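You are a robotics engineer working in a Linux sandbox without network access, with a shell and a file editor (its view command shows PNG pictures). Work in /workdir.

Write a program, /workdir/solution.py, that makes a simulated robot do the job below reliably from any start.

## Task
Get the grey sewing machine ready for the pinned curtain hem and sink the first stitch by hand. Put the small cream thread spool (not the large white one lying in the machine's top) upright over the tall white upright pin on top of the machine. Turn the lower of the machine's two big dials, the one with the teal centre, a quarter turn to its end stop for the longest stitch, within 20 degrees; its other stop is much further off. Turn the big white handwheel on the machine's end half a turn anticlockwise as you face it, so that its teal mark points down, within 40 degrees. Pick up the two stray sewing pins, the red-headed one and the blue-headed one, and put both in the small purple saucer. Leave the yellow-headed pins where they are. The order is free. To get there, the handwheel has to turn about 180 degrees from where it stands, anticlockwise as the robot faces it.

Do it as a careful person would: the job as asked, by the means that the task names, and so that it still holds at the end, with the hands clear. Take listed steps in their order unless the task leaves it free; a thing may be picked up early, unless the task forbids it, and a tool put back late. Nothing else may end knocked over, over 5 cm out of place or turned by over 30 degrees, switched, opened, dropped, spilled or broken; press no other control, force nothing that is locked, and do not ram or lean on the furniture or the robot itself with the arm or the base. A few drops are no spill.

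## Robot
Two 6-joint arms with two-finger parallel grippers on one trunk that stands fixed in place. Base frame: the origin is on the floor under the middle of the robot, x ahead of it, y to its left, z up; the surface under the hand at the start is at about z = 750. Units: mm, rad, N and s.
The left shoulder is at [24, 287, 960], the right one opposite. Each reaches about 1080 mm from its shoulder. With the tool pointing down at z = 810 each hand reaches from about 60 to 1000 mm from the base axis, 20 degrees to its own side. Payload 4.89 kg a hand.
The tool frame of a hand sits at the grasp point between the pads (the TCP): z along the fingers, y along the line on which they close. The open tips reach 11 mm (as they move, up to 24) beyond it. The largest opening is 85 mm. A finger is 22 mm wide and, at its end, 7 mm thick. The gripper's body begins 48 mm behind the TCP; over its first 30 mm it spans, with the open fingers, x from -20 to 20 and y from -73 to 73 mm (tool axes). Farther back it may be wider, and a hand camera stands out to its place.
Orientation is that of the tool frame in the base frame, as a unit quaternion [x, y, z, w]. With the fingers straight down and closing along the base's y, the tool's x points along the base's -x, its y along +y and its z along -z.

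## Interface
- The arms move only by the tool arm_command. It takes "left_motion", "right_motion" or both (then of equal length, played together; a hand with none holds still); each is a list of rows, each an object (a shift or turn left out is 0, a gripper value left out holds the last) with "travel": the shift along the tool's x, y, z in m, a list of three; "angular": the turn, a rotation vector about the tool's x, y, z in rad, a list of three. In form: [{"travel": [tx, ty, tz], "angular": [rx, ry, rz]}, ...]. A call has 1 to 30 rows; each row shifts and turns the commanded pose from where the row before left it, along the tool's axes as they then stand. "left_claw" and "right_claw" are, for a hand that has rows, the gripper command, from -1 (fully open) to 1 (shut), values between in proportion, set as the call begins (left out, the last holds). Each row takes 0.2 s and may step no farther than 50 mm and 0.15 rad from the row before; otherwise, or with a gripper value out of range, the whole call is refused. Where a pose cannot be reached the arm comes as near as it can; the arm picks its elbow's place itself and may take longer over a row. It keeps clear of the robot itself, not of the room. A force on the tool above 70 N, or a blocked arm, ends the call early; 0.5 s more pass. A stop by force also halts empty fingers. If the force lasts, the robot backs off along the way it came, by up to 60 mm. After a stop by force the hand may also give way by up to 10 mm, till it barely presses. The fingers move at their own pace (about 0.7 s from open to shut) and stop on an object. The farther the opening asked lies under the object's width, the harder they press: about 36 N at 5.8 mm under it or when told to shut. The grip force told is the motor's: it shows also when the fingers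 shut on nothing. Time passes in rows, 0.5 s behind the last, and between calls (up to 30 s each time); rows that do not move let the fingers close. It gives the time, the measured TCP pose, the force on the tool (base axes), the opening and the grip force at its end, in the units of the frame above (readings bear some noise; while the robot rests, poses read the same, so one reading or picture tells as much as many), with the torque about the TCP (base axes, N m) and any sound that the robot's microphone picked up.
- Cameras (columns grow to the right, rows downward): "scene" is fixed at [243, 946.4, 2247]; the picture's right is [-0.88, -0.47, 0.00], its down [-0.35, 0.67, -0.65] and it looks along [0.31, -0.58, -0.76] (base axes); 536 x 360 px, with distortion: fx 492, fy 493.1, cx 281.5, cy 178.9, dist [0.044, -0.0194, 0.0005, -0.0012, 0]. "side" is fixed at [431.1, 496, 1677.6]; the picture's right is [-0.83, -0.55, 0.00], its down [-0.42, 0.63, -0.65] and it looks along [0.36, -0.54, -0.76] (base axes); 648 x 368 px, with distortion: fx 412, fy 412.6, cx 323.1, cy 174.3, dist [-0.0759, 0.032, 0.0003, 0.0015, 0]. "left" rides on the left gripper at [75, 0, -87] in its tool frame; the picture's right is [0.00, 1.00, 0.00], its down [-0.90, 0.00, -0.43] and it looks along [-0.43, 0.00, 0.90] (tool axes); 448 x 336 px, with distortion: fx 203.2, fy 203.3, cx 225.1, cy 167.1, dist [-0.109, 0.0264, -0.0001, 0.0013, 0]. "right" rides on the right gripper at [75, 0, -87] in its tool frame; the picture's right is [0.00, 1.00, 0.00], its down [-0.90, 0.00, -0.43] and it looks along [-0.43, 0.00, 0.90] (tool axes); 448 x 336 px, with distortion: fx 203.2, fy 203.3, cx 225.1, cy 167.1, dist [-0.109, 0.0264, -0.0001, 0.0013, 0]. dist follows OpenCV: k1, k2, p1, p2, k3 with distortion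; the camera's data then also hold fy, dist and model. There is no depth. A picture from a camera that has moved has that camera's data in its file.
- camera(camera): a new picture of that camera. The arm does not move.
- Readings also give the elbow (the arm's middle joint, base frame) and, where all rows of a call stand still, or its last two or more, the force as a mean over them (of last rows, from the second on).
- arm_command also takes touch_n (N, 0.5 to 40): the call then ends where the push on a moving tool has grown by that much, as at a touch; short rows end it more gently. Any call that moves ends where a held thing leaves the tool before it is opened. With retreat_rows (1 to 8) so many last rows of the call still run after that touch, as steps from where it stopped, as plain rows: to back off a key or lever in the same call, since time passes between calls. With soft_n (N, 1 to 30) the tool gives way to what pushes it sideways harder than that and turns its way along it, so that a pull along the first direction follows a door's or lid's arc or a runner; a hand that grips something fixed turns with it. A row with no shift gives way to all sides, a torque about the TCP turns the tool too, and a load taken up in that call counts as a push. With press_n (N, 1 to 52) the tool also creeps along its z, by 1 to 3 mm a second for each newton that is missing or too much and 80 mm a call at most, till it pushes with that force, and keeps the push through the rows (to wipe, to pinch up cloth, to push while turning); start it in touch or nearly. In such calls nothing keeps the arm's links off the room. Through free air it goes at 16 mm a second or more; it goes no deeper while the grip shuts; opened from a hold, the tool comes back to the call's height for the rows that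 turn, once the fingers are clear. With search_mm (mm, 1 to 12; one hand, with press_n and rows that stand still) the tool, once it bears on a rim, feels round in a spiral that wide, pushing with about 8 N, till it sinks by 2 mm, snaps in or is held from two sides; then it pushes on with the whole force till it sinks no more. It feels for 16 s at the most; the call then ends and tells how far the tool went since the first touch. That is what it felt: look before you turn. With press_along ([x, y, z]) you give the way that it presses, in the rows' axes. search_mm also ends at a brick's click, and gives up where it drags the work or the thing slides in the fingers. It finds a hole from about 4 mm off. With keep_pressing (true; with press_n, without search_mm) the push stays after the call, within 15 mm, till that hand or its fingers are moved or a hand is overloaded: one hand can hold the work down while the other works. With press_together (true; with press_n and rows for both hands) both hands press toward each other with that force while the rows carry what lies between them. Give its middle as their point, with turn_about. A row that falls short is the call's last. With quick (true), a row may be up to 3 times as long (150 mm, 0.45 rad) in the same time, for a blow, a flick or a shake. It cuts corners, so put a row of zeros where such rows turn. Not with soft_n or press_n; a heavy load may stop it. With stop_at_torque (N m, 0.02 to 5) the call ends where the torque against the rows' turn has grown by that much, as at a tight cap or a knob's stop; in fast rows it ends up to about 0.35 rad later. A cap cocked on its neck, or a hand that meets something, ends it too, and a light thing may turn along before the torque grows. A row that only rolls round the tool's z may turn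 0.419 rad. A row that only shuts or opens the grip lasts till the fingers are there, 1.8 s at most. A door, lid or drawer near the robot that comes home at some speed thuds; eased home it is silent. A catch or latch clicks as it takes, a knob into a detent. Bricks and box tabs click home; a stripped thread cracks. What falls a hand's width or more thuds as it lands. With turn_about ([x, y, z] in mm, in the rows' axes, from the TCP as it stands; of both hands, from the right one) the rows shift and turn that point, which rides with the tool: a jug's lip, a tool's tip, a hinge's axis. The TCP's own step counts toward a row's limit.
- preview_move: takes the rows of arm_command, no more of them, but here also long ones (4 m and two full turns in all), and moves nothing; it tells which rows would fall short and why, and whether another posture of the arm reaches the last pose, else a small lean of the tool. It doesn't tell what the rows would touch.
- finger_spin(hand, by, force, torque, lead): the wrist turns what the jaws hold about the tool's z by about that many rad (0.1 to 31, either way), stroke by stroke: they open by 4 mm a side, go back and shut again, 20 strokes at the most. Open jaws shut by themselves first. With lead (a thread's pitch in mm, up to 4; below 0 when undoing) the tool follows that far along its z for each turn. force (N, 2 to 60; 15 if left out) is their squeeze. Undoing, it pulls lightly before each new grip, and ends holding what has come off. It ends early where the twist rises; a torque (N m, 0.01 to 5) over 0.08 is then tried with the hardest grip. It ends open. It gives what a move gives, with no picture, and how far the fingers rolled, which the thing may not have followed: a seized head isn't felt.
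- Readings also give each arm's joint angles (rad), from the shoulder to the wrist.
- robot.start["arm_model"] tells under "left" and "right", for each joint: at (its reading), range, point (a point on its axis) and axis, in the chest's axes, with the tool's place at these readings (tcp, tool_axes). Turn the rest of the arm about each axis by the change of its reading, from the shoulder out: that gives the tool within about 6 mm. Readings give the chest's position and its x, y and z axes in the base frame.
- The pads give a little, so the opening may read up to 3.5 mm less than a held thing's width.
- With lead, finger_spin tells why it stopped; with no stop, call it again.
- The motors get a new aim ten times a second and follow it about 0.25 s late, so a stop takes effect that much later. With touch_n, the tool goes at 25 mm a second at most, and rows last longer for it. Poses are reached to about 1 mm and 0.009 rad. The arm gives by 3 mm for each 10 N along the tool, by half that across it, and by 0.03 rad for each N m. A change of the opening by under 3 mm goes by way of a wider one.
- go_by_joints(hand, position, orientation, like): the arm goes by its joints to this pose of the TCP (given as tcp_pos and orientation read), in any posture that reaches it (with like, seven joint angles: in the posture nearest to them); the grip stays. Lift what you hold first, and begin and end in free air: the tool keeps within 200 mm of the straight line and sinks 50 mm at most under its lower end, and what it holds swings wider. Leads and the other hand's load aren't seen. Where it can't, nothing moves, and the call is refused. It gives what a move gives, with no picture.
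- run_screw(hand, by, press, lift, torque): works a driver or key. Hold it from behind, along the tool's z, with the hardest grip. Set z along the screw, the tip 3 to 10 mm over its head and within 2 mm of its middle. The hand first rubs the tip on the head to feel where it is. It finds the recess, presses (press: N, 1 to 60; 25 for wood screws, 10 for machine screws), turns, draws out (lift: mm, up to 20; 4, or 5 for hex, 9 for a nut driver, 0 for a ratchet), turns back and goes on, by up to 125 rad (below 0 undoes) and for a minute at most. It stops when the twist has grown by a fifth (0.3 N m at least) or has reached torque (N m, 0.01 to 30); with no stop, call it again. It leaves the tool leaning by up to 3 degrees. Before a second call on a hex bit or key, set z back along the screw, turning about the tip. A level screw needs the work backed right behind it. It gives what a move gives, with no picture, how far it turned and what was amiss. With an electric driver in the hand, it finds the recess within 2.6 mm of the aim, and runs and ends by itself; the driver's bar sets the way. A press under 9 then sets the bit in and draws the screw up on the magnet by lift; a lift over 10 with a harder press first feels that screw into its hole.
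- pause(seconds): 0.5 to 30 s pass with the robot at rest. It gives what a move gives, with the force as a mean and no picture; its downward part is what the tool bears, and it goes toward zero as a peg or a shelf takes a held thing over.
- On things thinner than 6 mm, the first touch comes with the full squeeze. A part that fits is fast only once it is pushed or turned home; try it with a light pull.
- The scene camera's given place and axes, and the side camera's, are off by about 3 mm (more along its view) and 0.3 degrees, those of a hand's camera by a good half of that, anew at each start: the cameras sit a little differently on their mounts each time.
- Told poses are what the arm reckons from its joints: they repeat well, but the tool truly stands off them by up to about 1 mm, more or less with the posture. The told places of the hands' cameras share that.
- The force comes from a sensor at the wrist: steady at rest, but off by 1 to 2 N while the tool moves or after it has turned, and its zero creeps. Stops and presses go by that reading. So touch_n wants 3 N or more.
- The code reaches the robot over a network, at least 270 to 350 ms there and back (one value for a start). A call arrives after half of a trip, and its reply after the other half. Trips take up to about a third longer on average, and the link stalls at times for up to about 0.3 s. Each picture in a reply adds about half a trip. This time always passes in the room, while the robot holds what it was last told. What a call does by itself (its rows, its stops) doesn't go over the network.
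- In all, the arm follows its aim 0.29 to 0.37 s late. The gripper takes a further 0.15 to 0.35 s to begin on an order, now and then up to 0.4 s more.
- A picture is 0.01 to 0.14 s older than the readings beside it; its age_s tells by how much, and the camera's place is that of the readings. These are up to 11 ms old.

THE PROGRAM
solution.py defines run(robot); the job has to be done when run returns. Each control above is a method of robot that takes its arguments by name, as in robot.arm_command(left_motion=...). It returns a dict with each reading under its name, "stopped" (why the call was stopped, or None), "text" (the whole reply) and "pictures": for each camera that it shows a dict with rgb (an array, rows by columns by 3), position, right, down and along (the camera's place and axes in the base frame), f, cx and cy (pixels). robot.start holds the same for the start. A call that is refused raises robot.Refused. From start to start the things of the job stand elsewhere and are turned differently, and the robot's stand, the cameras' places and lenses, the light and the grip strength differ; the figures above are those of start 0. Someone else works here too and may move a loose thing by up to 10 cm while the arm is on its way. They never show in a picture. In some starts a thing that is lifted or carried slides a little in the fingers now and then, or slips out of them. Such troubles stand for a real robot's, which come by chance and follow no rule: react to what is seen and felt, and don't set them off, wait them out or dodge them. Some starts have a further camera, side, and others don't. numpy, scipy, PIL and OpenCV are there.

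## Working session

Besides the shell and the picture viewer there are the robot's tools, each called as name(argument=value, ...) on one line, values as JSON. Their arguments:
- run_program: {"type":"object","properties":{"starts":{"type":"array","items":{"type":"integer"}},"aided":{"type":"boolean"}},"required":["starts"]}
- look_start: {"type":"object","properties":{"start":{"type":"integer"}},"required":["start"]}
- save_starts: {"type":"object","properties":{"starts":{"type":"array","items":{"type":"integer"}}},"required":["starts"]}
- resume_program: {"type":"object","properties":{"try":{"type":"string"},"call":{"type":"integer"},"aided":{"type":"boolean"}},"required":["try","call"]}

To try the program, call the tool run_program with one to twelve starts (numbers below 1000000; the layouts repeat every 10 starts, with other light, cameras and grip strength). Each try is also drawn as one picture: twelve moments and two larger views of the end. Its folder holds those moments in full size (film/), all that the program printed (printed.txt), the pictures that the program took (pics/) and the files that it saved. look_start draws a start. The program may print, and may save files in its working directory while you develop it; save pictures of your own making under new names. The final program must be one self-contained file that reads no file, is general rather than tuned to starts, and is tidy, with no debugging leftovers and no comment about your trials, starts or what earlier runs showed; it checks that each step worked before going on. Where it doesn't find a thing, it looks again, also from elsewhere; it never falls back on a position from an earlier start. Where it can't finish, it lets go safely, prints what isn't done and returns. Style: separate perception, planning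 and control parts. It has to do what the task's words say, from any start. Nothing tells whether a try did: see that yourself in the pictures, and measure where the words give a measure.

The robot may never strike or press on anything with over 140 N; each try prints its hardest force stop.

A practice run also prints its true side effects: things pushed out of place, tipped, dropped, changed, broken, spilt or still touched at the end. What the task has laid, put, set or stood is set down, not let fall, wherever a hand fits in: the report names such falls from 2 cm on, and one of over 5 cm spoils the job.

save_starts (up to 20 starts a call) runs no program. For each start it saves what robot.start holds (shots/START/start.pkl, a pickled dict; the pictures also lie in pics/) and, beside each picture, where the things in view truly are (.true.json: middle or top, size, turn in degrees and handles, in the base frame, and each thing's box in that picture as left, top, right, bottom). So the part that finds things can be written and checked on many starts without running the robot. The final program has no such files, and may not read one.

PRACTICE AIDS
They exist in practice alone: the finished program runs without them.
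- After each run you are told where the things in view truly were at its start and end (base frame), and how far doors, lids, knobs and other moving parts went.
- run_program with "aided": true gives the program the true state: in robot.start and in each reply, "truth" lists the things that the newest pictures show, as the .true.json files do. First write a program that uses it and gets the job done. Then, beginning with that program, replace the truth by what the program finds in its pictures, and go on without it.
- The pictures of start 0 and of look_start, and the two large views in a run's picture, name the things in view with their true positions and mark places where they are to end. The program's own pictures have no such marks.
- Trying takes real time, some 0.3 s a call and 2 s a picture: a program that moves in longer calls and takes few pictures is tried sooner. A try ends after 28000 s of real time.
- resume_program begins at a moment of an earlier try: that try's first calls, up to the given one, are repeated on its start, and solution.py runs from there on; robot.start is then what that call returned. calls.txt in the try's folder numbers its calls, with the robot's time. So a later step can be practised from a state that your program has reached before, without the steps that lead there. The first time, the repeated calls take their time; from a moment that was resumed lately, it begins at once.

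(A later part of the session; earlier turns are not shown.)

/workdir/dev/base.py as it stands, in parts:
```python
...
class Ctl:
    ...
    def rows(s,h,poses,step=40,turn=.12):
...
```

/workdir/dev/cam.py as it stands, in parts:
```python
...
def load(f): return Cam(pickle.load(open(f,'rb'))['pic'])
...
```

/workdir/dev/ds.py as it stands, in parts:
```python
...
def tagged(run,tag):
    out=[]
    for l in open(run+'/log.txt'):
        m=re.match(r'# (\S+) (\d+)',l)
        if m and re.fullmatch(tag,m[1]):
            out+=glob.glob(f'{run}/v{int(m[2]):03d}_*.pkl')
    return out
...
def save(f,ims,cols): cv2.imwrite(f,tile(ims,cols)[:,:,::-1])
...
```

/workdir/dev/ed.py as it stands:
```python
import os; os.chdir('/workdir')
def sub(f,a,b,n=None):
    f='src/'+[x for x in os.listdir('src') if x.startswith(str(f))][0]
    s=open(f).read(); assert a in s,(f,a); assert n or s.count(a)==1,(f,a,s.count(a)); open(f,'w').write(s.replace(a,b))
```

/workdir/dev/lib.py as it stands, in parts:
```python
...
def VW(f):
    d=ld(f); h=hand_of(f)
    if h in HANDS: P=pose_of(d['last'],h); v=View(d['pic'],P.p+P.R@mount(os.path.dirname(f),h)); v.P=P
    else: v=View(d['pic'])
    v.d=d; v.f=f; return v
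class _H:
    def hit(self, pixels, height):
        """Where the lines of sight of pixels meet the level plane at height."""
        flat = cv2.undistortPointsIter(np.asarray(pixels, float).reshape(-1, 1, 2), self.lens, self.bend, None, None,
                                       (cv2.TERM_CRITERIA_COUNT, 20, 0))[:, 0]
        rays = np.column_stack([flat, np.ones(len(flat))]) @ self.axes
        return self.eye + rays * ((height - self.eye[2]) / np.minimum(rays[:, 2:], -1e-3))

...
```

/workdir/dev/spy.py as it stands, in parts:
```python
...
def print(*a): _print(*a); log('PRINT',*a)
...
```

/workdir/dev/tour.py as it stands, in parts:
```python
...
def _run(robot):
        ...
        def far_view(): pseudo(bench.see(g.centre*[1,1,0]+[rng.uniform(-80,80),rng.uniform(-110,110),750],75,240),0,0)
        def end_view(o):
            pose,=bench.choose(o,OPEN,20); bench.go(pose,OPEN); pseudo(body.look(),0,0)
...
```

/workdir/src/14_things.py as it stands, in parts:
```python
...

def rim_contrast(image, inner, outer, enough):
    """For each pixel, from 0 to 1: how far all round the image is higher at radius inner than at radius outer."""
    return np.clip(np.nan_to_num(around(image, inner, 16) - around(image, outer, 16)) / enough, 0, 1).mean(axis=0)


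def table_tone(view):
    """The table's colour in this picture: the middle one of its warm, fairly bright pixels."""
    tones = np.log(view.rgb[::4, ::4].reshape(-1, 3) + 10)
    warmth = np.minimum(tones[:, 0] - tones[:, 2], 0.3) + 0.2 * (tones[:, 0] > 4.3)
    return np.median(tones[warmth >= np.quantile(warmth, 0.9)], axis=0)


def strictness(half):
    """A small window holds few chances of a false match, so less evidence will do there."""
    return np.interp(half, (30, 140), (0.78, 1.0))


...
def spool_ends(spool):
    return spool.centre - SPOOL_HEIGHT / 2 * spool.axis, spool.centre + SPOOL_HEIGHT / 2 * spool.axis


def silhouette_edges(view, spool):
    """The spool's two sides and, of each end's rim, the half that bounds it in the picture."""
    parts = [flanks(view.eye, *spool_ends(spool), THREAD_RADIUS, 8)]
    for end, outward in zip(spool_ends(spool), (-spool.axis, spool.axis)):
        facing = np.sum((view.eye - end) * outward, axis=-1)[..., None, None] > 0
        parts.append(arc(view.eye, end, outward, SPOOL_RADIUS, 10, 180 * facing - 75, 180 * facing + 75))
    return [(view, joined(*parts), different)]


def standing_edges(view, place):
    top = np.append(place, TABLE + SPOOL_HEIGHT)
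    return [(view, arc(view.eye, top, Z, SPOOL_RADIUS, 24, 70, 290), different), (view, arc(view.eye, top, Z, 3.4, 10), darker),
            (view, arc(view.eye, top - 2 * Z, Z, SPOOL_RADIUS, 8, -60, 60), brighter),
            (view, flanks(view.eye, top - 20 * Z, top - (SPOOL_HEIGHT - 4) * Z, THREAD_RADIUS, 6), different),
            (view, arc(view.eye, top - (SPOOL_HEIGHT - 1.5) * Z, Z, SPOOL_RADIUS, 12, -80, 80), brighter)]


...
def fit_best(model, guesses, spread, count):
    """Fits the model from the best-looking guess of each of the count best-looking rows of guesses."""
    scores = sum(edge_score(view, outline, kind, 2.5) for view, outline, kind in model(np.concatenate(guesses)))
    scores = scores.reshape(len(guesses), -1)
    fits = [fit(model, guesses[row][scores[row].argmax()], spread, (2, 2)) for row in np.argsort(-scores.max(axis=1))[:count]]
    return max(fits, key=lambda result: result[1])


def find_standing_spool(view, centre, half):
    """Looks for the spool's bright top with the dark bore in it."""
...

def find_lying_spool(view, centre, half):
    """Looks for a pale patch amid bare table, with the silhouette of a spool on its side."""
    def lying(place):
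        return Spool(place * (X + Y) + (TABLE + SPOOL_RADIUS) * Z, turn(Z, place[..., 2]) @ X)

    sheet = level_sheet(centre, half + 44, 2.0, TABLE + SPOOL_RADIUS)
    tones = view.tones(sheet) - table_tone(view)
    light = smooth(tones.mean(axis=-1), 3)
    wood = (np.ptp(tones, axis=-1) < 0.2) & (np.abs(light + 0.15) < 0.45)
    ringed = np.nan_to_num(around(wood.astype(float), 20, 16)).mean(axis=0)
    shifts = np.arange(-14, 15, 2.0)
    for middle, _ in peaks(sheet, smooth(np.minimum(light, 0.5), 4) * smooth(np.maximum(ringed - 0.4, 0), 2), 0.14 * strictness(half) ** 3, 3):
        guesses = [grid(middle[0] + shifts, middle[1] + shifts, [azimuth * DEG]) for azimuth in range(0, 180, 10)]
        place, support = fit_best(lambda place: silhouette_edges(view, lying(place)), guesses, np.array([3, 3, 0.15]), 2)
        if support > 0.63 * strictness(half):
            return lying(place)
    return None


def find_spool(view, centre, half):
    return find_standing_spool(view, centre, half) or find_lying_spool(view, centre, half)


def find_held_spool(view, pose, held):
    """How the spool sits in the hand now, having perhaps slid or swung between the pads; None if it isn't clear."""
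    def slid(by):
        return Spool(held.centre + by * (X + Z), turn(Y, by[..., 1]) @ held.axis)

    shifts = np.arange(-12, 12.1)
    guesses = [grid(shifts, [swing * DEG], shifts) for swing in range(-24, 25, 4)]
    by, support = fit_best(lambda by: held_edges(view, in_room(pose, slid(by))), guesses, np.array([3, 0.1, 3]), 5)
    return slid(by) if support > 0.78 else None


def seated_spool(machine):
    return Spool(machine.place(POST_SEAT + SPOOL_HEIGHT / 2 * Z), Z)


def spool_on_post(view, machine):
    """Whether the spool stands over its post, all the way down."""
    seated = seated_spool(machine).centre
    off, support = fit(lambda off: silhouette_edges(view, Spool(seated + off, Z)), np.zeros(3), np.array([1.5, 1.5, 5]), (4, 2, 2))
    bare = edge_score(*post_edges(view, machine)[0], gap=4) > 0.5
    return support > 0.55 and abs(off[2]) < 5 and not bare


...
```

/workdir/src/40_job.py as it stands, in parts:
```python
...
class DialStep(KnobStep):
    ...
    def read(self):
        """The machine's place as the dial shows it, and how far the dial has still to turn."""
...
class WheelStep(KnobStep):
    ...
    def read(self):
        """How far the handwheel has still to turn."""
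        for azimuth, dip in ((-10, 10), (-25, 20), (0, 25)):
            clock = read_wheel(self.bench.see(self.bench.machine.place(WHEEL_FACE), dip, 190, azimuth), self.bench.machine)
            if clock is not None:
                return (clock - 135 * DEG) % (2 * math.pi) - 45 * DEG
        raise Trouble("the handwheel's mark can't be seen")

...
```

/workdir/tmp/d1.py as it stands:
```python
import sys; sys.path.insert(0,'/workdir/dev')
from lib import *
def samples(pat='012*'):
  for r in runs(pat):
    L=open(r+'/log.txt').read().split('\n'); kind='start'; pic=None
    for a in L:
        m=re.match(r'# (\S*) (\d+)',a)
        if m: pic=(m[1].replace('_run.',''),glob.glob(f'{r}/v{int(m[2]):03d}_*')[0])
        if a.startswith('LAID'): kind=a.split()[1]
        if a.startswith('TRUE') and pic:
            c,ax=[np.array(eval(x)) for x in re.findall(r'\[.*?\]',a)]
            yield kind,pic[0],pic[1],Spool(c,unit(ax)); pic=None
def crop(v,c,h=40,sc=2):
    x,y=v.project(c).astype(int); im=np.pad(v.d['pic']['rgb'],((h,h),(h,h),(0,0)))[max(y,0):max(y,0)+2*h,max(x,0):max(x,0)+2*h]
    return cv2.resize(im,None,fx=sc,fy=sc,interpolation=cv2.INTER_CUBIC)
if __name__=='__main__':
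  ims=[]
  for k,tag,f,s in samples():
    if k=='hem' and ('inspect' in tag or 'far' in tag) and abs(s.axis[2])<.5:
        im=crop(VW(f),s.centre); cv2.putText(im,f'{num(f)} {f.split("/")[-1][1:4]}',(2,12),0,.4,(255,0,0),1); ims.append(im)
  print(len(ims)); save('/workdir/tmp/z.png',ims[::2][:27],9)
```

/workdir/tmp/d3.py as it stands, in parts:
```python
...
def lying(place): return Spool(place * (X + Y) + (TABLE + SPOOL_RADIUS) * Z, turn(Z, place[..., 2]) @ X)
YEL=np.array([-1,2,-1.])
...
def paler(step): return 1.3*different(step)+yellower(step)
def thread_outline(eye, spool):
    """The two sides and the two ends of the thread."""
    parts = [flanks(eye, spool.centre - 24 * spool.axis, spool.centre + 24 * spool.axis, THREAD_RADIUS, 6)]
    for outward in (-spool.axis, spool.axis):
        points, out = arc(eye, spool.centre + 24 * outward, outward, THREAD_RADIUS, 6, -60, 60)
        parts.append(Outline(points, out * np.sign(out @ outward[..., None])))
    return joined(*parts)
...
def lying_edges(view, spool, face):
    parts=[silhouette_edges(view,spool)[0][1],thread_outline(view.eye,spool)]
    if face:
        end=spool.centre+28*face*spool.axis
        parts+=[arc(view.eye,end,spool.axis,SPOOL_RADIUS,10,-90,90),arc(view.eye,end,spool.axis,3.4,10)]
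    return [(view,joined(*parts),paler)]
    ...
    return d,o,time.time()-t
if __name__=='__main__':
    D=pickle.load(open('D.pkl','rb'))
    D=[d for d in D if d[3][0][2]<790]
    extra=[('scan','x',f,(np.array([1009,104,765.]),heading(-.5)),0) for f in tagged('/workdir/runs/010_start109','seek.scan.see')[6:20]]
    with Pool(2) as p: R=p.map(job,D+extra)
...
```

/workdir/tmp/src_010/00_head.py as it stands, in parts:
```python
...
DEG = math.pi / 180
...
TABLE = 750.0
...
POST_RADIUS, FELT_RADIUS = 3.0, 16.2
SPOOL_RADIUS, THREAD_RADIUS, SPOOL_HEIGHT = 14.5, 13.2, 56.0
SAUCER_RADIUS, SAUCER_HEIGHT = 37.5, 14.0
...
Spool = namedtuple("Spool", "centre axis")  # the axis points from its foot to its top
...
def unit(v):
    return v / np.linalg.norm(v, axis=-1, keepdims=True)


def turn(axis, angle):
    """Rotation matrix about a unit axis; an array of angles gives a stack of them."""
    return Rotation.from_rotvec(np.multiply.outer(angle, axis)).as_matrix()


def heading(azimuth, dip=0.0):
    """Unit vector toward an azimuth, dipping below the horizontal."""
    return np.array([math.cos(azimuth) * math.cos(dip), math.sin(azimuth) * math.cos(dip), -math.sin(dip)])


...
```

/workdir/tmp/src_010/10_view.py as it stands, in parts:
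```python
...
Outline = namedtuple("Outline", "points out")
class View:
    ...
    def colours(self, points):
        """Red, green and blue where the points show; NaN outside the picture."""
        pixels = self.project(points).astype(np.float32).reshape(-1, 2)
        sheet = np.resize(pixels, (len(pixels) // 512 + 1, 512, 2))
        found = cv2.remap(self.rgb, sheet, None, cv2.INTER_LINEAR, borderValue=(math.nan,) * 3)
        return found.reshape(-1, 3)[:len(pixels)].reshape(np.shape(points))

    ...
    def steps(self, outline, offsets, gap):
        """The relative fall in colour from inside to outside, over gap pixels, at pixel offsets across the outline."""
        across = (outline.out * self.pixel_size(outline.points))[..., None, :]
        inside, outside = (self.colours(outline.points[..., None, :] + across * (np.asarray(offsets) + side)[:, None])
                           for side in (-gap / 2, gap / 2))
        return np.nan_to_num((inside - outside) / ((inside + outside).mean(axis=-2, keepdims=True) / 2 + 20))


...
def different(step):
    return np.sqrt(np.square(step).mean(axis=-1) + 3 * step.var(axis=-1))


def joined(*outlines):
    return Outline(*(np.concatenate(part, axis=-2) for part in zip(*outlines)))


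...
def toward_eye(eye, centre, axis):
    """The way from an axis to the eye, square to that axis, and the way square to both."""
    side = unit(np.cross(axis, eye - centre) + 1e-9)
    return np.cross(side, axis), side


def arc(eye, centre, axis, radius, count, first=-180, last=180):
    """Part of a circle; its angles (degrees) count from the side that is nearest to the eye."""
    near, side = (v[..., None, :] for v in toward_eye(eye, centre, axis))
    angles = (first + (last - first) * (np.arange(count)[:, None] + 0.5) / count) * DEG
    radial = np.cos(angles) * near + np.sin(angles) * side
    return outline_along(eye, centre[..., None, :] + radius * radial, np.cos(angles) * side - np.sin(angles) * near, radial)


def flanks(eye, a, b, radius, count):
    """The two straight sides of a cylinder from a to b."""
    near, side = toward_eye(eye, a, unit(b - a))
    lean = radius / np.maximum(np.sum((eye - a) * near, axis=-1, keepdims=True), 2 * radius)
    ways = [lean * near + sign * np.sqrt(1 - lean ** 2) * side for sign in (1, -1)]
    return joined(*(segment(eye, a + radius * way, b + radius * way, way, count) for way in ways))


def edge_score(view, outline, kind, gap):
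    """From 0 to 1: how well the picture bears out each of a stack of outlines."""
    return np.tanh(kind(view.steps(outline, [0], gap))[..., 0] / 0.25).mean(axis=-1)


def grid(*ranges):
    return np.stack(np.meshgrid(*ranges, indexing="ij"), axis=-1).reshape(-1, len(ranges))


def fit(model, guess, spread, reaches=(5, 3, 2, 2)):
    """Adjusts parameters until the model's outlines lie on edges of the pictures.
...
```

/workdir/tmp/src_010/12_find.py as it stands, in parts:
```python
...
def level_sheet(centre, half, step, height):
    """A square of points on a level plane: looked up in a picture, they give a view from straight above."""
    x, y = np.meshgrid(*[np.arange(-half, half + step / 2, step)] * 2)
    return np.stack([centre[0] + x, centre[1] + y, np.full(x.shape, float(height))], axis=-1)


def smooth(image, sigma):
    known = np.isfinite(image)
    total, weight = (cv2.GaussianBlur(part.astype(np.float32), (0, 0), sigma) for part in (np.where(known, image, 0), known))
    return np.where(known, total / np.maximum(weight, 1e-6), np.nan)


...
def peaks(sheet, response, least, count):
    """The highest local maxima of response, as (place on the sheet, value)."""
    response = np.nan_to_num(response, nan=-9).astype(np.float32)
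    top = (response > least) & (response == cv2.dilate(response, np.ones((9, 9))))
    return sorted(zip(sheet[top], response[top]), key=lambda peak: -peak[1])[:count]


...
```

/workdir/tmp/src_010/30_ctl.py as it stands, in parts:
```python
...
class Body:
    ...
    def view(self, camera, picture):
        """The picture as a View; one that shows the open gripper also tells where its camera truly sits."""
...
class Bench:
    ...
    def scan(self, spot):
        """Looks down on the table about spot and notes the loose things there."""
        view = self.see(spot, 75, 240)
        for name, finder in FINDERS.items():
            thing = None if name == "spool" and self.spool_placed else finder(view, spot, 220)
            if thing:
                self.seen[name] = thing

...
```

```bash
cd /workdir/tmp; cat > d7.py <<'E'
from d3 import *
def thread_score(view, spool):
    def weakest(values):
        return np.sort(values.reshape(-1, 4, 6).mean(axis=-1))[:, :2].mean(axis=-1)
    outline = thread_outline(view.eye, spool)
    step = view.steps(outline, [0], 5)[..., 0, :]
    light = view.tones(outline.points[:, :12] - 6 * outline.out[:, :12]).mean(axis=-1).reshape(-1, 2, 6)
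    uneven = np.nan_to_num(np.ptp(light, axis=-1).mean(axis=-1), nan=1)
    return weakest(np.tanh(paler(step) / 0.2)) + 4 * weakest(np.clip(step @ YEL, -0.1, 0.1)) - 0.5 * uneven
def cands(view,centre,half):
    sheet=level_sheet(centre,half,3.0,TABLE+SPOOL_RADIUS)
    table=table_tone(view)
    tones=view.tones(sheet)-table
    pale=(tones.mean(axis=-1)>0.1)&(np.abs(tones@[1,0,-1]+0.25)<0.38)&(np.linalg.norm(sheet-view.eye,axis=-1)<400)
    pale=smooth(pale*1.0,2)>0.4
    azimuths=np.arange(0,180,15)*DEG
    scores=np.full(pale.shape+(12,),-1.0)
    if pale.any():
      for k,a in enumerate(azimuths): scores[pale,k]=thread_score(view,lying(sheet[pale]*(X+Y)+a*Z))
    out=[]; shifts=np.arange(-6,6.1,1.5)
    for middle,resp in peaks(sheet*(X+Y)+azimuths[scores.argmax(-1)][...,None]*Z,scores.max(-1),0.0,4):
        guesses=[grid(middle[0]+shifts,middle[1]+shifts,[middle[2]+a*DEG]) for a in range(-18,19,6)]
        s=lying(middle); face=round(float(0.9*unit(view.eye-s.centre)@s.axis))
        place,sup=fit_best(lambda p:lying_edges(view,lying(p),face),guesses,np.array([3,3,.15]),2)
        s=lying(place); sc=[edge_score(*e,2.5) for e in lying_edges(view,s,face)]
        def ton(al,r,n=5,w=45): return view.tones(arc(view.eye,s.centre+np.array(al)[:,None]*s.axis,s.axis,r,n,-w,w).points)-table
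        body=ton(np.linspace(-18,18,7),THREAD_RADIUS); y=np.median(body@YEL)
        fl=np.median(ton([-26.5,26.5],SPOOL_RADIUS,9,60)@YEL,axis=1)
        out.append((place,resp,sup,sc[0],y-fl.max(),thread_score(view,lying(place[None]))[0],np.median(body.mean(-1)),np.ptp(body.mean(-1),axis=0).mean()))
    return out
def job(d):
    k,tag,f,s,occ=d; v=VW(f); t=time.time()
    c=v.hit([[224,168]],765)[0]; o=cands(v,c,220); t=time.time()-t
    old=find_lying_spool(v,c,220)
    return d,o,t,None if old is None else tuple(old)
if __name__=='__main__':
    D=pickle.load(open('D.pkl','rb'))
    D=[d for d in D if d[3][0][2]<790]
    extra=[('scan','x',f,(np.array([1009,104,765.]),heading(-.5)),0) for f in tagged('/workdir/runs/010_start109','seek.scan.see')[6:20]]
    with Pool(2) as p: R=p.map(job,D+extra)
    pickle.dump(R,open('R.pkl','wb')); print(np.mean([r[2] for r in R]))
E
cat > d8.py <<'E'
from d3 import *
R=pickle.load(open('R.pkl','rb')); T=[];F=[];miss=[]; oldhit=0; oldfalse=0
for (k,tag,f,s,occ),o,_,old in R:
    ly=abs(s[1][2])<.5; hit=False
    oh=old is not None and np.linalg.norm(old[0][:2]-s[0][:2])<5 and ly
    oldhit+=oh; oldfalse+= old is not None and not oh and ly
    for rank,c in enumerate(o):
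        e=np.linalg.norm(c[0][:2]-s[0][:2])
        if e<5 and ly and not hit: T.append((f,tag,rank,e)+c); hit=True
        elif e>30 or (ly and e>5): F.append((f,tag,occ,e)+c)
    if ly and not hit: miss.append((f,tag,occ,s,[(round(np.linalg.norm(c[0][:2]-s[0][:2])),round(c[2],2)) for c in o],oh))
np.set_printoptions(precision=2,suppress=True,linewidth=150)
print(len(T),len(miss),len(F),'old',oldhit,oldfalse,'old only',sum(m[-1] for m in miss),'err resp sup edge flange score light ptp')
print(np.nanquantile([(t[3],)+t[5:] for t in T],[0,.02,.1,.5,.9,.98,1],axis=0)); print(np.nanquantile([t[5:] for t in F],[0,.1,.5,.9,.98,1],axis=0))
ims=[]
for f,tag,occ,s,o,oh in miss[:27]:
    im=crop(VW(f),s[0]); cv2.putText(im,str(sorted(o)[:1])+str(int(oh)),(2,12),0,.4,(255,0,0),1); ims.append(im)
ims+=[ims[0]*0]*(-len(ims)%9)
val=lambda t:t[6]+.3*t[9]
for t in sorted(F,key=lambda t:-val(t))[:9]+sorted(T,key=val)[:9]:
    im=crop(VW(t[0]),lying(t[4]).centre); cv2.putText(im,' '.join('%.2f'%x for x in t[6:9]),(2,12),0,.4,(255,0,0),1);cv2.putText(im,' '.join('%.2f'%x for x in t[9:])+' e%d'%t[3],(2,26),0,.4,(255,0,0),1); ims.append(im)
save('z.png',ims,9)
print(np.bincount([t[2] for t in T]))
print(np.quantile([val(t) for t in T],[0,.02,.05,.1,.5]),np.quantile([val(t) for t in F],[.5,.9,.98,.99,1]))
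E
OMP_NUM_THREADS=1 python3 d7.py && OMP_NUM_THREADS=1 python3 d8.py
```

```text
1.2526399780899191
209 37 1034 old 74 4 old only 0 err resp sup edge flange score light ptp
[[ 0.14  0.53  0.48  0.58 -0.01  0.2   0.17  0.01]
 [ 0.26  0.61  0.57  0.65  0.01  0.38  0.25  0.02]
 [ 0.45  0.72  0.68  0.69  0.04  0.51  0.42  0.03]
 [ 1.19  0.93  0.82  0.87  0.06  0.92  0.66  0.07]
 [ 3.13  1.07  0.95  0.96  0.08  1.08  0.81  0.2 ]
 [ 4.25  1.11  1.    0.98  0.09  1.13  0.88  0.44]
 [ 4.99  1.14  1.    0.99  0.11  1.17  1.    0.52]]
[[ 0.33  0.17  0.19 -0.8  -0.49 -1.49  0.01]
 [ 0.44  0.33  0.42 -0.08  0.13 -0.34  0.05]
 [ 0.59  0.44  0.58 -0.    0.4   0.27  0.25]
 [ 0.78  0.56  0.73  0.03  0.65  0.79  0.81]
 [ 0.91  0.64  0.83  0.11  0.81  0.86  1.35]
 [ 1.12  0.72  0.93  0.44  1.05  1.02  2.13]]
[190  15   2   2]
[0.69 0.76 0.82 0.88 1.09] [0.56 0.72 0.81 0.85 0.98]
```

View /workdir/tmp/z.png

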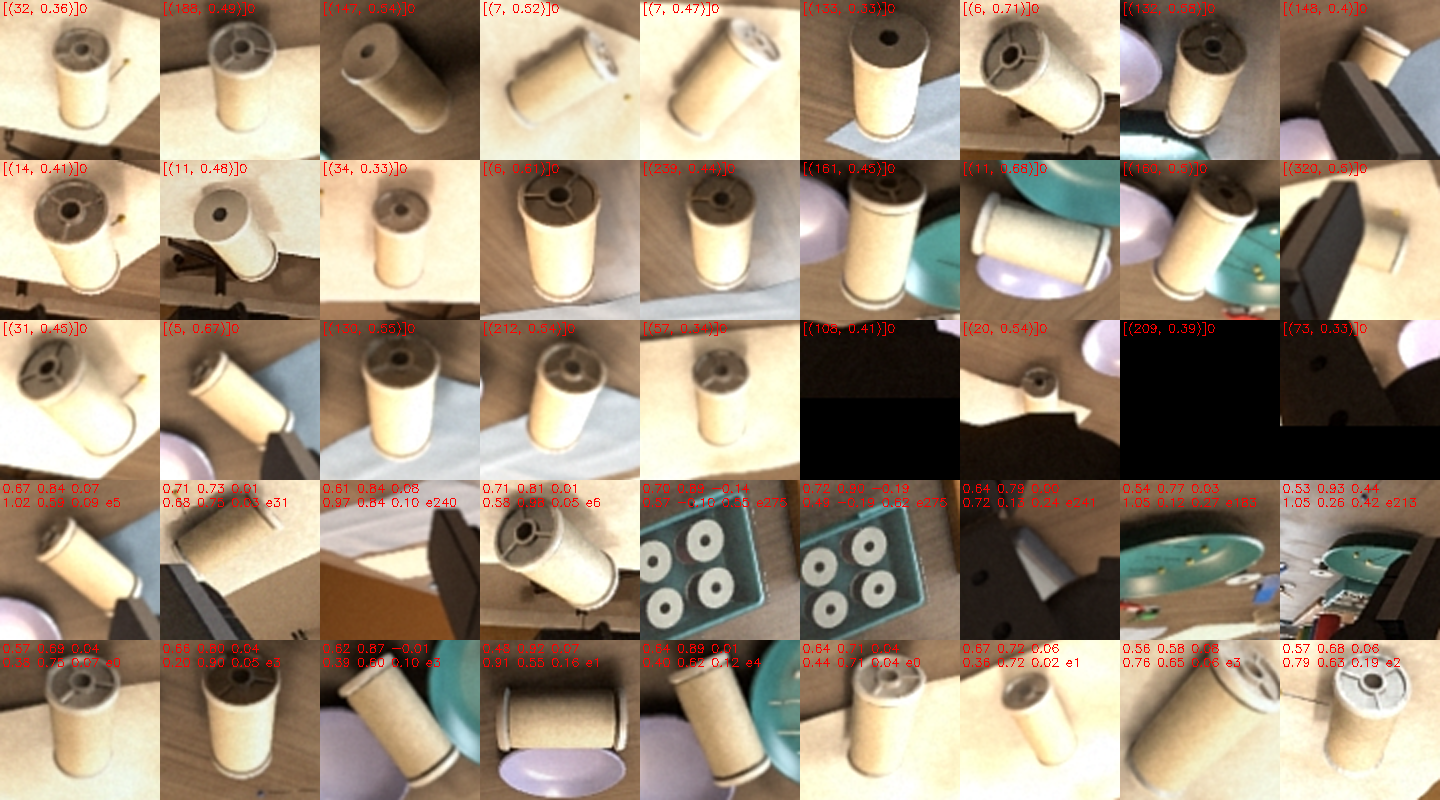

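```bash
cd /workdir; python3 - <<'E'
import sys; sys.path.insert(0,'dev')
from ed import *
s=open('src/14_things.py').read()
a=s.index('def find_lying_spool'); b=s.index('def find_spool(')
new='''def lying(place):
    """The spool on its side on the table, from x, y and azimuth."""
    return Spool(place * (X + Y) + (TABLE + SPOOL_RADIUS) * Z, turn(Z, place[..., 2]) @ X)


def thread_outline(eye, spool):
    """The two sides and the two ends of the thread, six points each."""
    parts = [flanks(eye, spool.centre - THREAD_LENGTH / 2 * spool.axis, spool.centre + THREAD_LENGTH / 2 * spool.axis, THREAD_RADIUS, 6)]
    for outward in (-spool.axis, spool.axis):
        points, out = arc(eye, spool.centre + THREAD_LENGTH / 2 * outward, outward, THREAD_RADIUS, 6, -60, 60)
        parts.append(Outline(points, out * np.sign(out @ outward[..., None])))
    return joined(*parts)


def thread_score(view, spool):
    """For each of a stack of spools: how far its thread shows as an even, yellowish patch with edges all round."""
    def weaker_sides(values):
        return np.sort(values.reshape(-1, 4, 6).mean(axis=-1))[:, :2].mean(axis=-1)

    outline = thread_outline(view.eye, spool)
    step = view.steps(outline, [0], 5)[..., 0, :]
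    light = view.tones((outline.points - 6 * outline.out)[..., :12, :]).mean(axis=-1).reshape(-1, 2, 6)
    uneven = np.nan_to_num(np.ptp(light, axis=-1).mean(axis=-1), nan=1)
    return weaker_sides(np.tanh(creamier(step) / 0.2)) + 4 * weaker_sides(np.clip(step @ [-1, 2, -1], -0.1, 0.1)) - 0.5 * uneven


def fit_lying_spool(view, guess):
    """Refines the x, y and azimuth of a lying spool. Returns it with the fit's support."""
    near_end = round(0.9 * unit(view.eye - lying(guess).centre) @ lying(guess).axis)

    def model(place):
        spool = lying(place)
        parts = [silhouette(view.eye, spool), thread_outline(view.eye, spool)]
        if near_end:
            end = spool.centre + near_end * SPOOL_HEIGHT / 2 * spool.axis
            parts += [arc(view.eye, end, spool.axis, SPOOL_RADIUS, 10, -90, 90), arc(view.eye, end, spool.axis, BORE_RADIUS, 10)]
        return [(view, joined(*parts), creamier)]

    shifts = np.arange(-6, 6.1, 1.5)
    guesses = [guess + grid(shifts, shifts, [swing * DEG]) for swing in range(-18, 19, 6)]
    place, support = fit_best(model, guesses, np.array([3, 3, 0.15]), 2)
    return lying(place), support


def find_lying_spool(view, centre, half):
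    """Tries a spool on its side at every pale place of the table, turned every way."""
    def pale(points):
        tones = view.tones(points) - table
        return (tones.mean(axis=-1) > 0.1) & (np.abs(tones @ [1, 0, -1] + 0.25) < 0.38)

    table, azimuths = table_tone(view), np.arange(0, 180, 15) * DEG
    sheet = level_sheet(centre, half + 6, 3.0, TABLE + SPOOL_RADIUS)
    worth = (smooth(1.0 * pale(sheet + THREAD_RADIUS * Z), 2) > 0.4) & (np.linalg.norm(sheet - view.eye, axis=-1) < 400)
    if not worth.any():
        return None
    scores = np.zeros((*worth.shape, len(azimuths)))
    scores[worth] = np.transpose([thread_score(view, lying(sheet[worth] * (X + Y) + azimuth * Z)) for azimuth in azimuths])
    best, least = None, 0.86 * strictness(half)
    for guess, _ in peaks(np.dstack([sheet[..., :2], azimuths[scores.argmax(axis=-1)]]), scores.max(axis=-1), 0.55 * strictness(half), 3):
        spool, support = fit_lying_spool(view, guess)
        match = support + 0.3 * thread_score(view, spool)[0]
        if match > least and support > 0.58 * strictness(half) and pale(spool.centre + THREAD_RADIUS * Z):
            best, least = spool, match
    return best


'''
open('src/14_things.py','w').write(s[:a]+new+s[b:])
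sub(14,'''def silhouette_edges(view, spool):
    """The spool's two sides and, of each end's rim, the half that bounds it in the picture."""
    parts = [flanks(view.eye, *spool_ends(spool), THREAD_RADIUS, 8)]
    for end, outward in zip(spool_ends(spool), (-spool.axis, spool.axis)):
        facing = np.sum((view.eye - end) * outward, axis=-1)[..., None, None] > 0
        parts.append(arc(view.eye, end, outward, SPOOL_RADIUS, 10, 180 * facing - 75, 180 * facing + 75))
    return [(view, joined(*parts), different)]
''','''def silhouette(eye, spool):
    """The spool's two sides and, of each end's rim, the half that bounds it in the picture."""
    parts = [flanks(eye, *spool_ends(spool), THREAD_RADIUS, 8)]
    for end, outward in zip(spool_ends(spool), (-spool.axis, spool.axis)):
        facing = np.sum((eye - end) * outward, axis=-1)[..., None, None] > 0
        parts.append(arc(eye, end, outward, SPOOL_RADIUS, 10, 180 * facing - 75, 180 * facing + 75))
    return joined(*parts)
''')
sub(14,"off, support = fit(lambda off: silhouette_edges(view, Spool(seated + off, Z)), np.zeros(3), np.array([1.5, 1.5, 5]), (4, 2, 2))",
"""off, support = fit(lambda off: [(view, silhouette(view.eye, Spool(seated + off, Z)), different)],
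                       np.zeros(3), np.array([1.5, 1.5, 5]), (4, 2, 2))""")
sub(14,"arc(view.eye, top, Z, 3.4, 10)","arc(view.eye, top, Z, BORE_RADIUS, 10)")
sub(14,'''def rim_contrast''','''def creamier(step):
    """Any change of colour counts, but one toward the thread's yellow counts most."""
    return 1.3 * different(step) + np.maximum(step @ [-1, 3, -2], 0)


def rim_contrast''')
sub('00',"SPOOL_RADIUS, THREAD_RADIUS, SPOOL_HEIGHT = 14.5, 13.2, 56.0","SPOOL_RADIUS, SPOOL_HEIGHT, BORE_RADIUS = 14.5, 56.0, 3.4\nTHREAD_RADIUS, THREAD_LENGTH = 13.2, 48.0")
E
cd tmp; cat > d9.py <<'E'
from d1 import *
import time,collections
from multiprocessing import Pool
def job(d):
    k,tag,f,s,occ=d; v=VW(f); out=[]; rng=np.random.default_rng(0)
    for c,h in ((v.hit([[224,168]],765)[0],220),(s[0]+rng.uniform(-15,15,3),30)):
        t=time.time(); st=find_standing_spool(v,c,h); ly=find_lying_spool(v,c,h)
        out.append((st and tuple(st),ly and tuple(ly),time.time()-t))
    # small windows elsewhere
    fl=[]
    for _ in range(3):
        c=v.hit([[rng.uniform(120,330),rng.uniform(40,200)]],765)[0]
        if np.abs(c-s[0])[:2].max()>75: 
            r=find_spool(v,c,30); fl.append(r and tuple(r))
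    return d,out,fl
if __name__=='__main__':
    D=pickle.load(open('D.pkl','rb')); D=[d for d in D if d[3][0][2]<790]
    with Pool(2) as p: R=p.map(job,D)
    pickle.dump(R,open('R9.pkl','wb'))
E
cat > d10.py <<'E'
from d1 import *
import collections
R=pickle.load(open('R9.pkl','rb')); C=collections.defaultdict(collections.Counter); ims=[]
def tile(f,c,t):
    im=crop(VW(f),c); cv2.putText(im,t,(2,12),0,.4,(255,0,0),1); ims.append(im)
for (k,tag,f,s,occ),out,fl in R:
    ly=abs(s[1][2])<.5; t=('lying ' if ly else 'stand%+d '%s[1][2])+('end' if 'end_view' in tag else 'far' if 'far' in tag else 'insp' if 'inspect' in tag else 'scan' if 'scan' in tag else 'check')
    for (st,l,_),h in zip(out,(220,30)):
        r=st or l
        res='none' if r is None else 'kind' if (r is st)==ly and np.linalg.norm((r[0]-s[0])[:2])<60 else 'ok' if np.linalg.norm((r[0]-s[0])[:2])<6 else 'off' if np.linalg.norm((r[0]-s[0])[:2])<30 else 'false'
        C[t,h][res]+=1
        if res!='ok' and 'end' not in t and (h==30 or res!='none'): tile(f,s[0] if res!='false' else r[0],f'{t} {h} {res}')
    for r in fl:
        C['empty',30][r is None]+=1
        if r: tile(f,r[0],'empty '+('st' if r[1][2]>.5 else 'ly'))
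for k in sorted(C): print(k,dict(C[k]))
print(len(ims),np.mean([o[0][2] for _,o,_ in R])); save('z.png',ims[:54],9)
E
OMP_NUM_THREADS=1 python3 d9.py && OMP_NUM_THREADS=1 python3 d10.py
```

```text
('empty', 30) {True: 509, False: 7}
('lying check', 30) {'ok': 54, 'none': 2, 'off': 3}
('lying check', 220) {'ok': 47, 'none': 12}
('lying end', 30) {'ok': 32, 'none': 6}
('lying end', 220) {'ok': 20, 'none': 18}
('lying far', 30) {'ok': 72, 'off': 1, 'none': 3}
('lying far', 220) {'ok': 69, 'none': 6, 'false': 1}
('lying insp', 30) {'ok': 58, 'false': 1}
('lying insp', 220) {'ok': 55, 'none': 4}
('stand+1 check', 30) {'kind': 1, 'ok': 9, 'none': 1}
('stand+1 check', 220) {'none': 8, 'ok': 3}
('stand+1 insp', 30) {'ok': 12}
('stand+1 insp', 220) {'ok': 12}
('stand+1 scan', 30) {'ok': 19, 'none': 3}
('stand+1 scan', 220) {'ok': 19, 'none': 3}
('stand-1 check', 30) {'ok': 6}
('stand-1 check', 220) {'ok': 6}
('stand-1 far', 30) {'ok': 12}
('stand-1 far', 220) {'ok': 12}
('stand-1 insp', 30) {'ok': 8}
('stand-1 insp', 220) {'ok': 8}
23 1.1867908030846726
```

View /workdir/tmp/z.png

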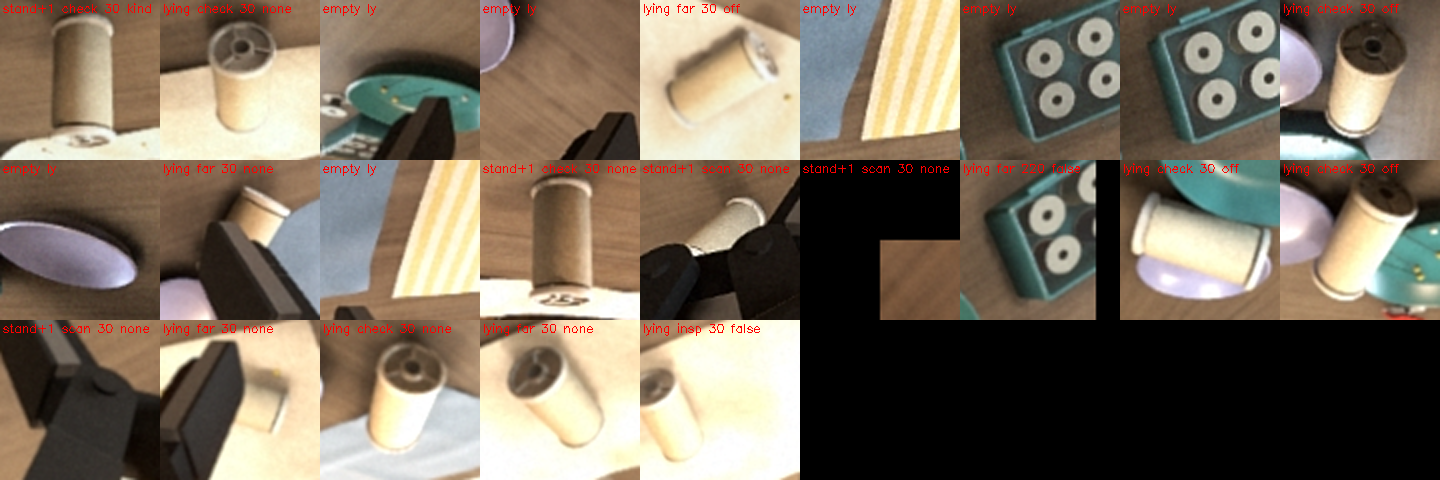

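```bash
cd /workdir; python3 - <<'E'
import sys; sys.path.insert(0,'dev')
from ed import *
sub(14,'''    best, least = None, 0.86 * strictness(half)
''','''    best, least = None, 0.86 * math.sqrt(strictness(half))
''')
sub(14,'''        if match > least and support > 0.58 * strictness(half) and pale(spool.centre + THREAD_RADIUS * Z):
''','''        if match > least and support > 0.6 * strictness(half) and pale(np.linspace(*spool_ends(spool), 12)[2:-2] + THREAD_RADIUS * Z).all():
''')
sub(14,'''def find_spool(''','''def end_texture(view, end, outward):
    """How uneven the ring between bore and rim is at one end of the spool: its top has spokes, its foot is plain."""
    across = np.array(toward_eye(view.eye, end, outward))
    centres = end + grid(*[np.arange(-5, 5.1)] * 2) @ across
    angles = np.arange(0, 360, 10) * DEG
    rings = np.multiply.outer([6, 8, 10, 12], np.column_stack([np.cos(angles), np.sin(angles)]) @ across)
    light = view.tones(centres[:, None, None] + rings).mean(axis=-1)
    bore = view.tones(centres).mean(axis=-1)
    texture = np.abs(light - np.median(light, axis=(1, 2), keepdims=True)).mean(axis=(1, 2))
    depth = np.median(light, axis=(1, 2)) - bore
    return np.nanmin(texture), np.nanmin(texture / np.maximum(depth, 0.01)), np.nanmin(light.std(axis=(1,2))), np.nanmin(light.std(axis=(1,2)) / np.maximum(depth, 0.01))


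def find_spool(''')
E
cd tmp; cat > d11.py <<'E'
from d1 import *
D=pickle.load(open('D.pkl','rb')); rows=[]
for k,tag,f,s,occ in D:
    s=Spool(*s); ly=abs(s.axis[2])<.5
    if s.centre[2]>790 or not ('end_view' in tag or (not ly and 'inspect' in tag)): continue
    v=VW(f)
    if ly: r,_=fit_lying_spool(v,np.array([*s.centre[:2],math.atan2(s.axis[1],s.axis[0])]))
    else: r=find_standing_spool(v,s.centre,30)
    o=r.axis*np.sign((v.eye-r.centre)@r.axis); top=o@s.axis>0
    t=end_texture(v,r.centre+28*o,o); im=crop(v,r.centre+28*o,25,3)
    cv2.putText(im,('T ' if top else 'F ')+'%.3f %.3f'%t[:2],(2,12),0,.4,(255,0,0),1); cv2.putText(im,'%.3f %.3f'%t[2:],(14,26),0,.4,(255,0,0),1)
    rows.append((top,t,im))
np.set_printoptions(precision=3,suppress=True)
for top in(True,False): print(top,sum(r[0]==top for r in rows)); print(np.quantile([r[1] for r in rows if r[0]==top],[0,.05,.5,.95,1],axis=0))
T=sorted([r for r in rows if r[0]],key=lambda r:r[1][3])[:9]; F=sorted([r for r in rows if not r[0]],key=lambda r:-r[1][3])[:9]
save('z.png',[r[2] for r in T+F],9)
E
OMP_NUM_THREADS=1 python3 d11.py
```

```text
True 40
[[0.044 0.033 0.062 0.048]
 [0.052 0.035 0.07  0.05 ]
 [0.085 0.093 0.107 0.117]
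 [0.138 0.176 0.174 0.221]
 [0.175 0.425 0.215 0.547]]
False 18
[[0.005 0.004 0.006 0.005]
 [0.011 0.007 0.013 0.008]
 [0.046 0.04  0.055 0.048]
 [0.084 0.082 0.111 0.108]
 [0.129 0.154 0.17  0.202]]
```

View /workdir/tmp/z.png

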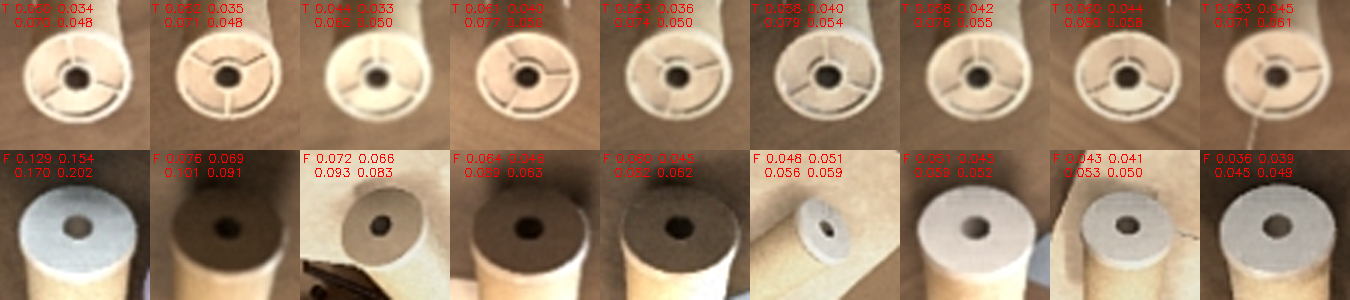

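```bash
cd /workdir; python3 - <<'E'
s=open('src/14_things.py').read()
a=s.index('def end_texture'); b=s.index('def find_spool(')
new='''def end_texture(view, end, outward):
    """How uneven the ring between bore and rim is at one end of the spool: its top has spokes, its foot is plain."""
    across = np.array(toward_eye(view.eye, end, outward))
    centres = end + grid(*[np.arange(-5, 5.1)] * 2) @ across
    rings = np.multiply.outer([7, 8.5, 10], turn(outward, np.arange(0, 360, 6) * DEG) @ across[0])
    full = view.tones(centres[:, None, None] + rings).mean(axis=-1)
    light = full.mean(axis=1)
    fine = light - gaussian_filter1d(light, 3, mode="wrap")
    sp=np.abs(np.fft.rfft(light))/30
    hi=np.sqrt((sp[:,5:16]**2).sum(-1))
    three=np.abs(fine).reshape(-1,3,20).min(1).max(-1)
    three2=np.median(np.abs(fine).reshape(-1,3,20),axis=1).max(-1)
    k=np.nanargmin(full.std(axis=(1,2)))
    return np.nanmin(fine.std(-1)),np.nanmin(hi),hi[k],three2[k]


'''
open('src/14_things.py','w').write(s[:a]+new+s[b:])
E
cd tmp; sed -i 's/r\[1\]\[3\]/r[1][1]/g' d11.py; OMP_NUM_THREADS=1 python3 d11.py
```

```text
True 40
[[0.017 0.016 0.022 0.02 ]
 [0.017 0.019 0.029 0.029]
 [0.025 0.028 0.047 0.067]
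 [0.044 0.05  0.094 0.134]
 [0.046 0.058 0.099 0.163]]
False 18
[[0.001 0.001 0.002 0.002]
 [0.001 0.001 0.002 0.003]
 [0.004 0.004 0.006 0.007]
 [0.011 0.01  0.013 0.019]
 [0.012 0.01  0.014 0.02 ]]
```

View /workdir/tmp/z.png

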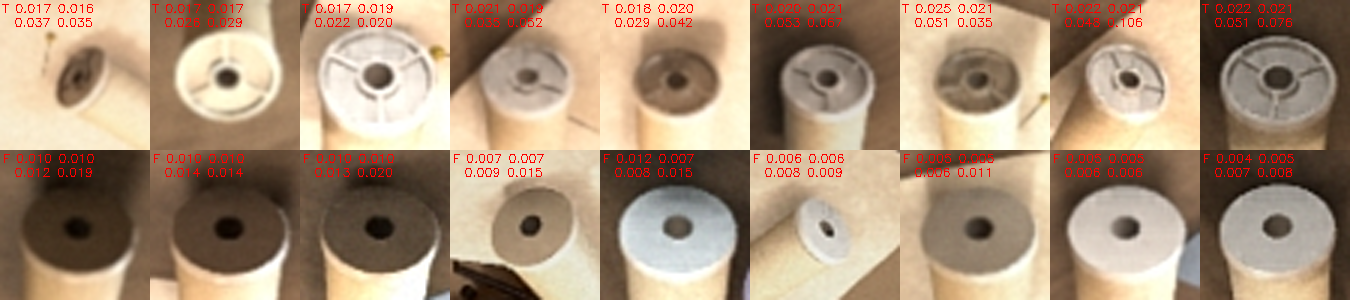

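```bash
cd /workdir; python3 - <<'E'
s=open('src/14_things.py').read()
a=s.index('def end_texture'); b=s.index('def find_spool(')
new='''def end_texture(view, end, outward):
    across = np.array(toward_eye(view.eye, end, outward))
    centres = end + grid(*[np.arange(-5, 5.1)] * 2) @ across
    rings = np.multiply.outer([7, 8.5, 10], turn(outward, np.arange(0, 360, 6) * DEG) @ across[0])
    light = view.colours(centres[:, None, None] + rings).mean(axis=-1)
    ring = light[np.nan_to_num(light.std(axis=(1, 2)) / light.mean(axis=(1,2)), nan=99).argmin()].mean(axis=0)
    r=np.linalg.norm(np.fft.rfft(ring)[5:16])/30
    return r/(ring.mean()+10),r/(ring.mean()+60),r/(ring.mean()+200),ring.mean()/1000


'''
open('src/14_things.py','w').write(s[:a]+new+s[b:])
E
cd tmp; OMP_NUM_THREADS=1 python3 d11.py; grep -h "TRUE.*-1.0\]" ../runs/012_start2[01]/log.txt | head -3; grep -c slipped ../runs/010*/log.txt | tr '\n' ' '
```

```text
True 40
[[0.021 0.017 0.01  0.032]
 [0.031 0.024 0.012 0.038]
 [0.043 0.032 0.019 0.15 ]
 [0.098 0.048 0.027 0.228]
 [0.103 0.067 0.035 0.235]]
False 18
[[0.002 0.001 0.001 0.048]
 [0.002 0.001 0.001 0.062]
 [0.006 0.005 0.003 0.202]
 [0.013 0.008 0.004 0.232]
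 [0.013 0.008 0.004 0.237]]
TRUE [698.0, 173.0, 778.0] [-0.0, -0.0, -1.0] 180
TRUE [698.0, 173.0, 778.0] [-0.0, -0.0, -1.0] 180
TRUE [628.0, 163.0, 778.0] [-0.0, -0.0, -1.0] 180
../runs/010_start100/log.txt:1 ../runs/010_start101/log.txt:1 ../runs/010_start102/log.txt:0 ../runs/010_start103/log.txt:0 ../runs/010_start104/log.txt:0 ../runs/010_start105/log.txt:0 ../runs/010_start106/log.txt:0 ../runs/010_start107/log.txt:1 ../runs/010_start108/log.txt:0 ../runs/010_start109/log.txt:3 ../runs/010_start110/log.txt:0 ../runs/010_start111/log.txt:4 
```

```bash
cd /workdir; for n in 109 111; do echo == $n; grep -B1 "PRINT" runs/010_start$n/log.txt | cut -c1-170 | grep -v '^--' | head -24; done
```

```text
== 109
17 45.3 thread_on.hover.go R 19  [841.1, -176.2, 1066.2] F [2.0, 0.2, -0.3] T [-0.04, 0.32, -0.1] w 0.0 20.7 STOP 16 (right hand): the held thing left the tool ['heard: t
PRINT Working on the spool on its pin: it slipped from the fingers
37 90.4 thread_on.hover.go R 30  [780.6, -49.6, 1097.8] F [0.7, 1.4, -0.1] T [-0.21, 0.3, -0.26] w 0.0 20.9 STOP 29 (right hand): the held thing left the tool ['heard: th
PRINT Working on the spool on its pin: it slipped from the fingers
     blue pin  None
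PRINT Working on the spool on its pin: the spool is nowhere to be seen
     blue pin  None
PRINT Working on the spool on its pin: the spool is nowhere to be seen
     blue pin  None
PRINT Working on the spool on its pin: the spool is nowhere to be seen
     blue pin  None
PRINT Working on the spool on its pin: the spool is nowhere to be seen
     blue pin  None
PRINT Working on the spool on its pin: the spool is nowhere to be seen
     blue pin  None
PRINT Working on the spool on its pin: the spool is nowhere to be seen
205 425.0 take.line L 3  [827.2, 112.5, 810.1] F [-0.2, 0.0, -0.3] T [0.01, -0.02, -0.01] w 0.0 19.8  
PRINT Working on both stray pins in the saucer: it slipped from the fingers
242 486.7 park L 29 {'claw': -1.0} [314.5, 300.3, 1314.6] F [0.6, -0.4, -0.1] T [0.06, 0.09, -0.02] w 85.0 0.1  
PRINT Not done: the spool on its pin, since the spool is nowhere to be seen
PRINT Done: the stitch length dial at its stop
PRINT Done: the handwheel's mark pointing down
PRINT Done: both stray pins in the saucer
== 111
16 42.5 thread_on.hover.go R 20  [720.9, -344.5, 1172.2] F [-1.1, -0.4, -1.6] T [-0.07, -0.22, 0.03] w 0.0 34.5 STOP 20 (right hand): the held thing left the tool ['heard
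PRINT Working on the spool on its pin: it slipped from the fingers
29 73.8 take.line R 4  [684.6, -7.0, 819.8] F [0.3, 0.1, 0.0] T [0.0, 0.01, -0.03] w 28.4 43.0  
PRINT Working on the spool on its pin: there is no place to stand the spool
     blue pin  None
PRINT Working on the spool on its pin: the spool is nowhere to be seen
58 138.6 seek.scan.see.go R 7  [735.1, -86.7, 881.5] F [-1.2, 0.4, -4.4] T [-0.07, -0.03, -0.05] w 0.0 14.6  
PRINT Working on the spool on its pin: it slipped from the fingers
     spool  None
PRINT Working on the spool on its pin: the spool has moved
81 207.2 put_down.let_go.line R 4  [687.7, -42.3, 824.4] F [0.7, -0.4, -0.4] T [0.0, 0.01, 0.01] w 60.5 0.1  
PRINT Working on the spool on its pin: the spool had to be stood where the other grip is possible
89 227.8 thread_on.hover.go R 19  [748.0, -242.7, 1180.7] F [-0.8, -0.3, -1.7] T [-0.03, -0.22, -0.03] w 0.0 30.1 STOP 16 (right hand): the held thing left the tool ['hea
PRINT Working on the spool on its pin: it slipped from the fingers
106 275.6 put_down.let_go.line L 4  [687.7, -56.0, 835.0] F [0.2, 0.0, -0.2] T [0.0, -0.01, -0.04] w 60.5 0.1  
PRINT Working on the spool on its pin: the spool had to be stood where the other grip is possible
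158 400.0 lay_in_saucer.go L 20  [651.7, 104.3, 813.3] F [-2.2, -2.1, -1.5] T [0.31, -0.29, -0.03] w 0.0 34.9 STOP 13 (left hand): the held thing left the tool 
PRINT Working on both stray pins in the saucer: it slipped from the fingers
181 438.8 park L 20 {'claw': -1.0} [312.0, 297.3, 1312.7] F [-1.1, -0.6, -0.8] T [0.1, -0.16, -0.02] w 85.1 0.0  
PRINT Not done: the spool on its pin, since the spool had to be stood where the other grip is possible
PRINT Done: the stitch length dial at its stop
PRINT Done: the handwheel's mark pointing down
PRINT Done: both stray pins in the saucer
```

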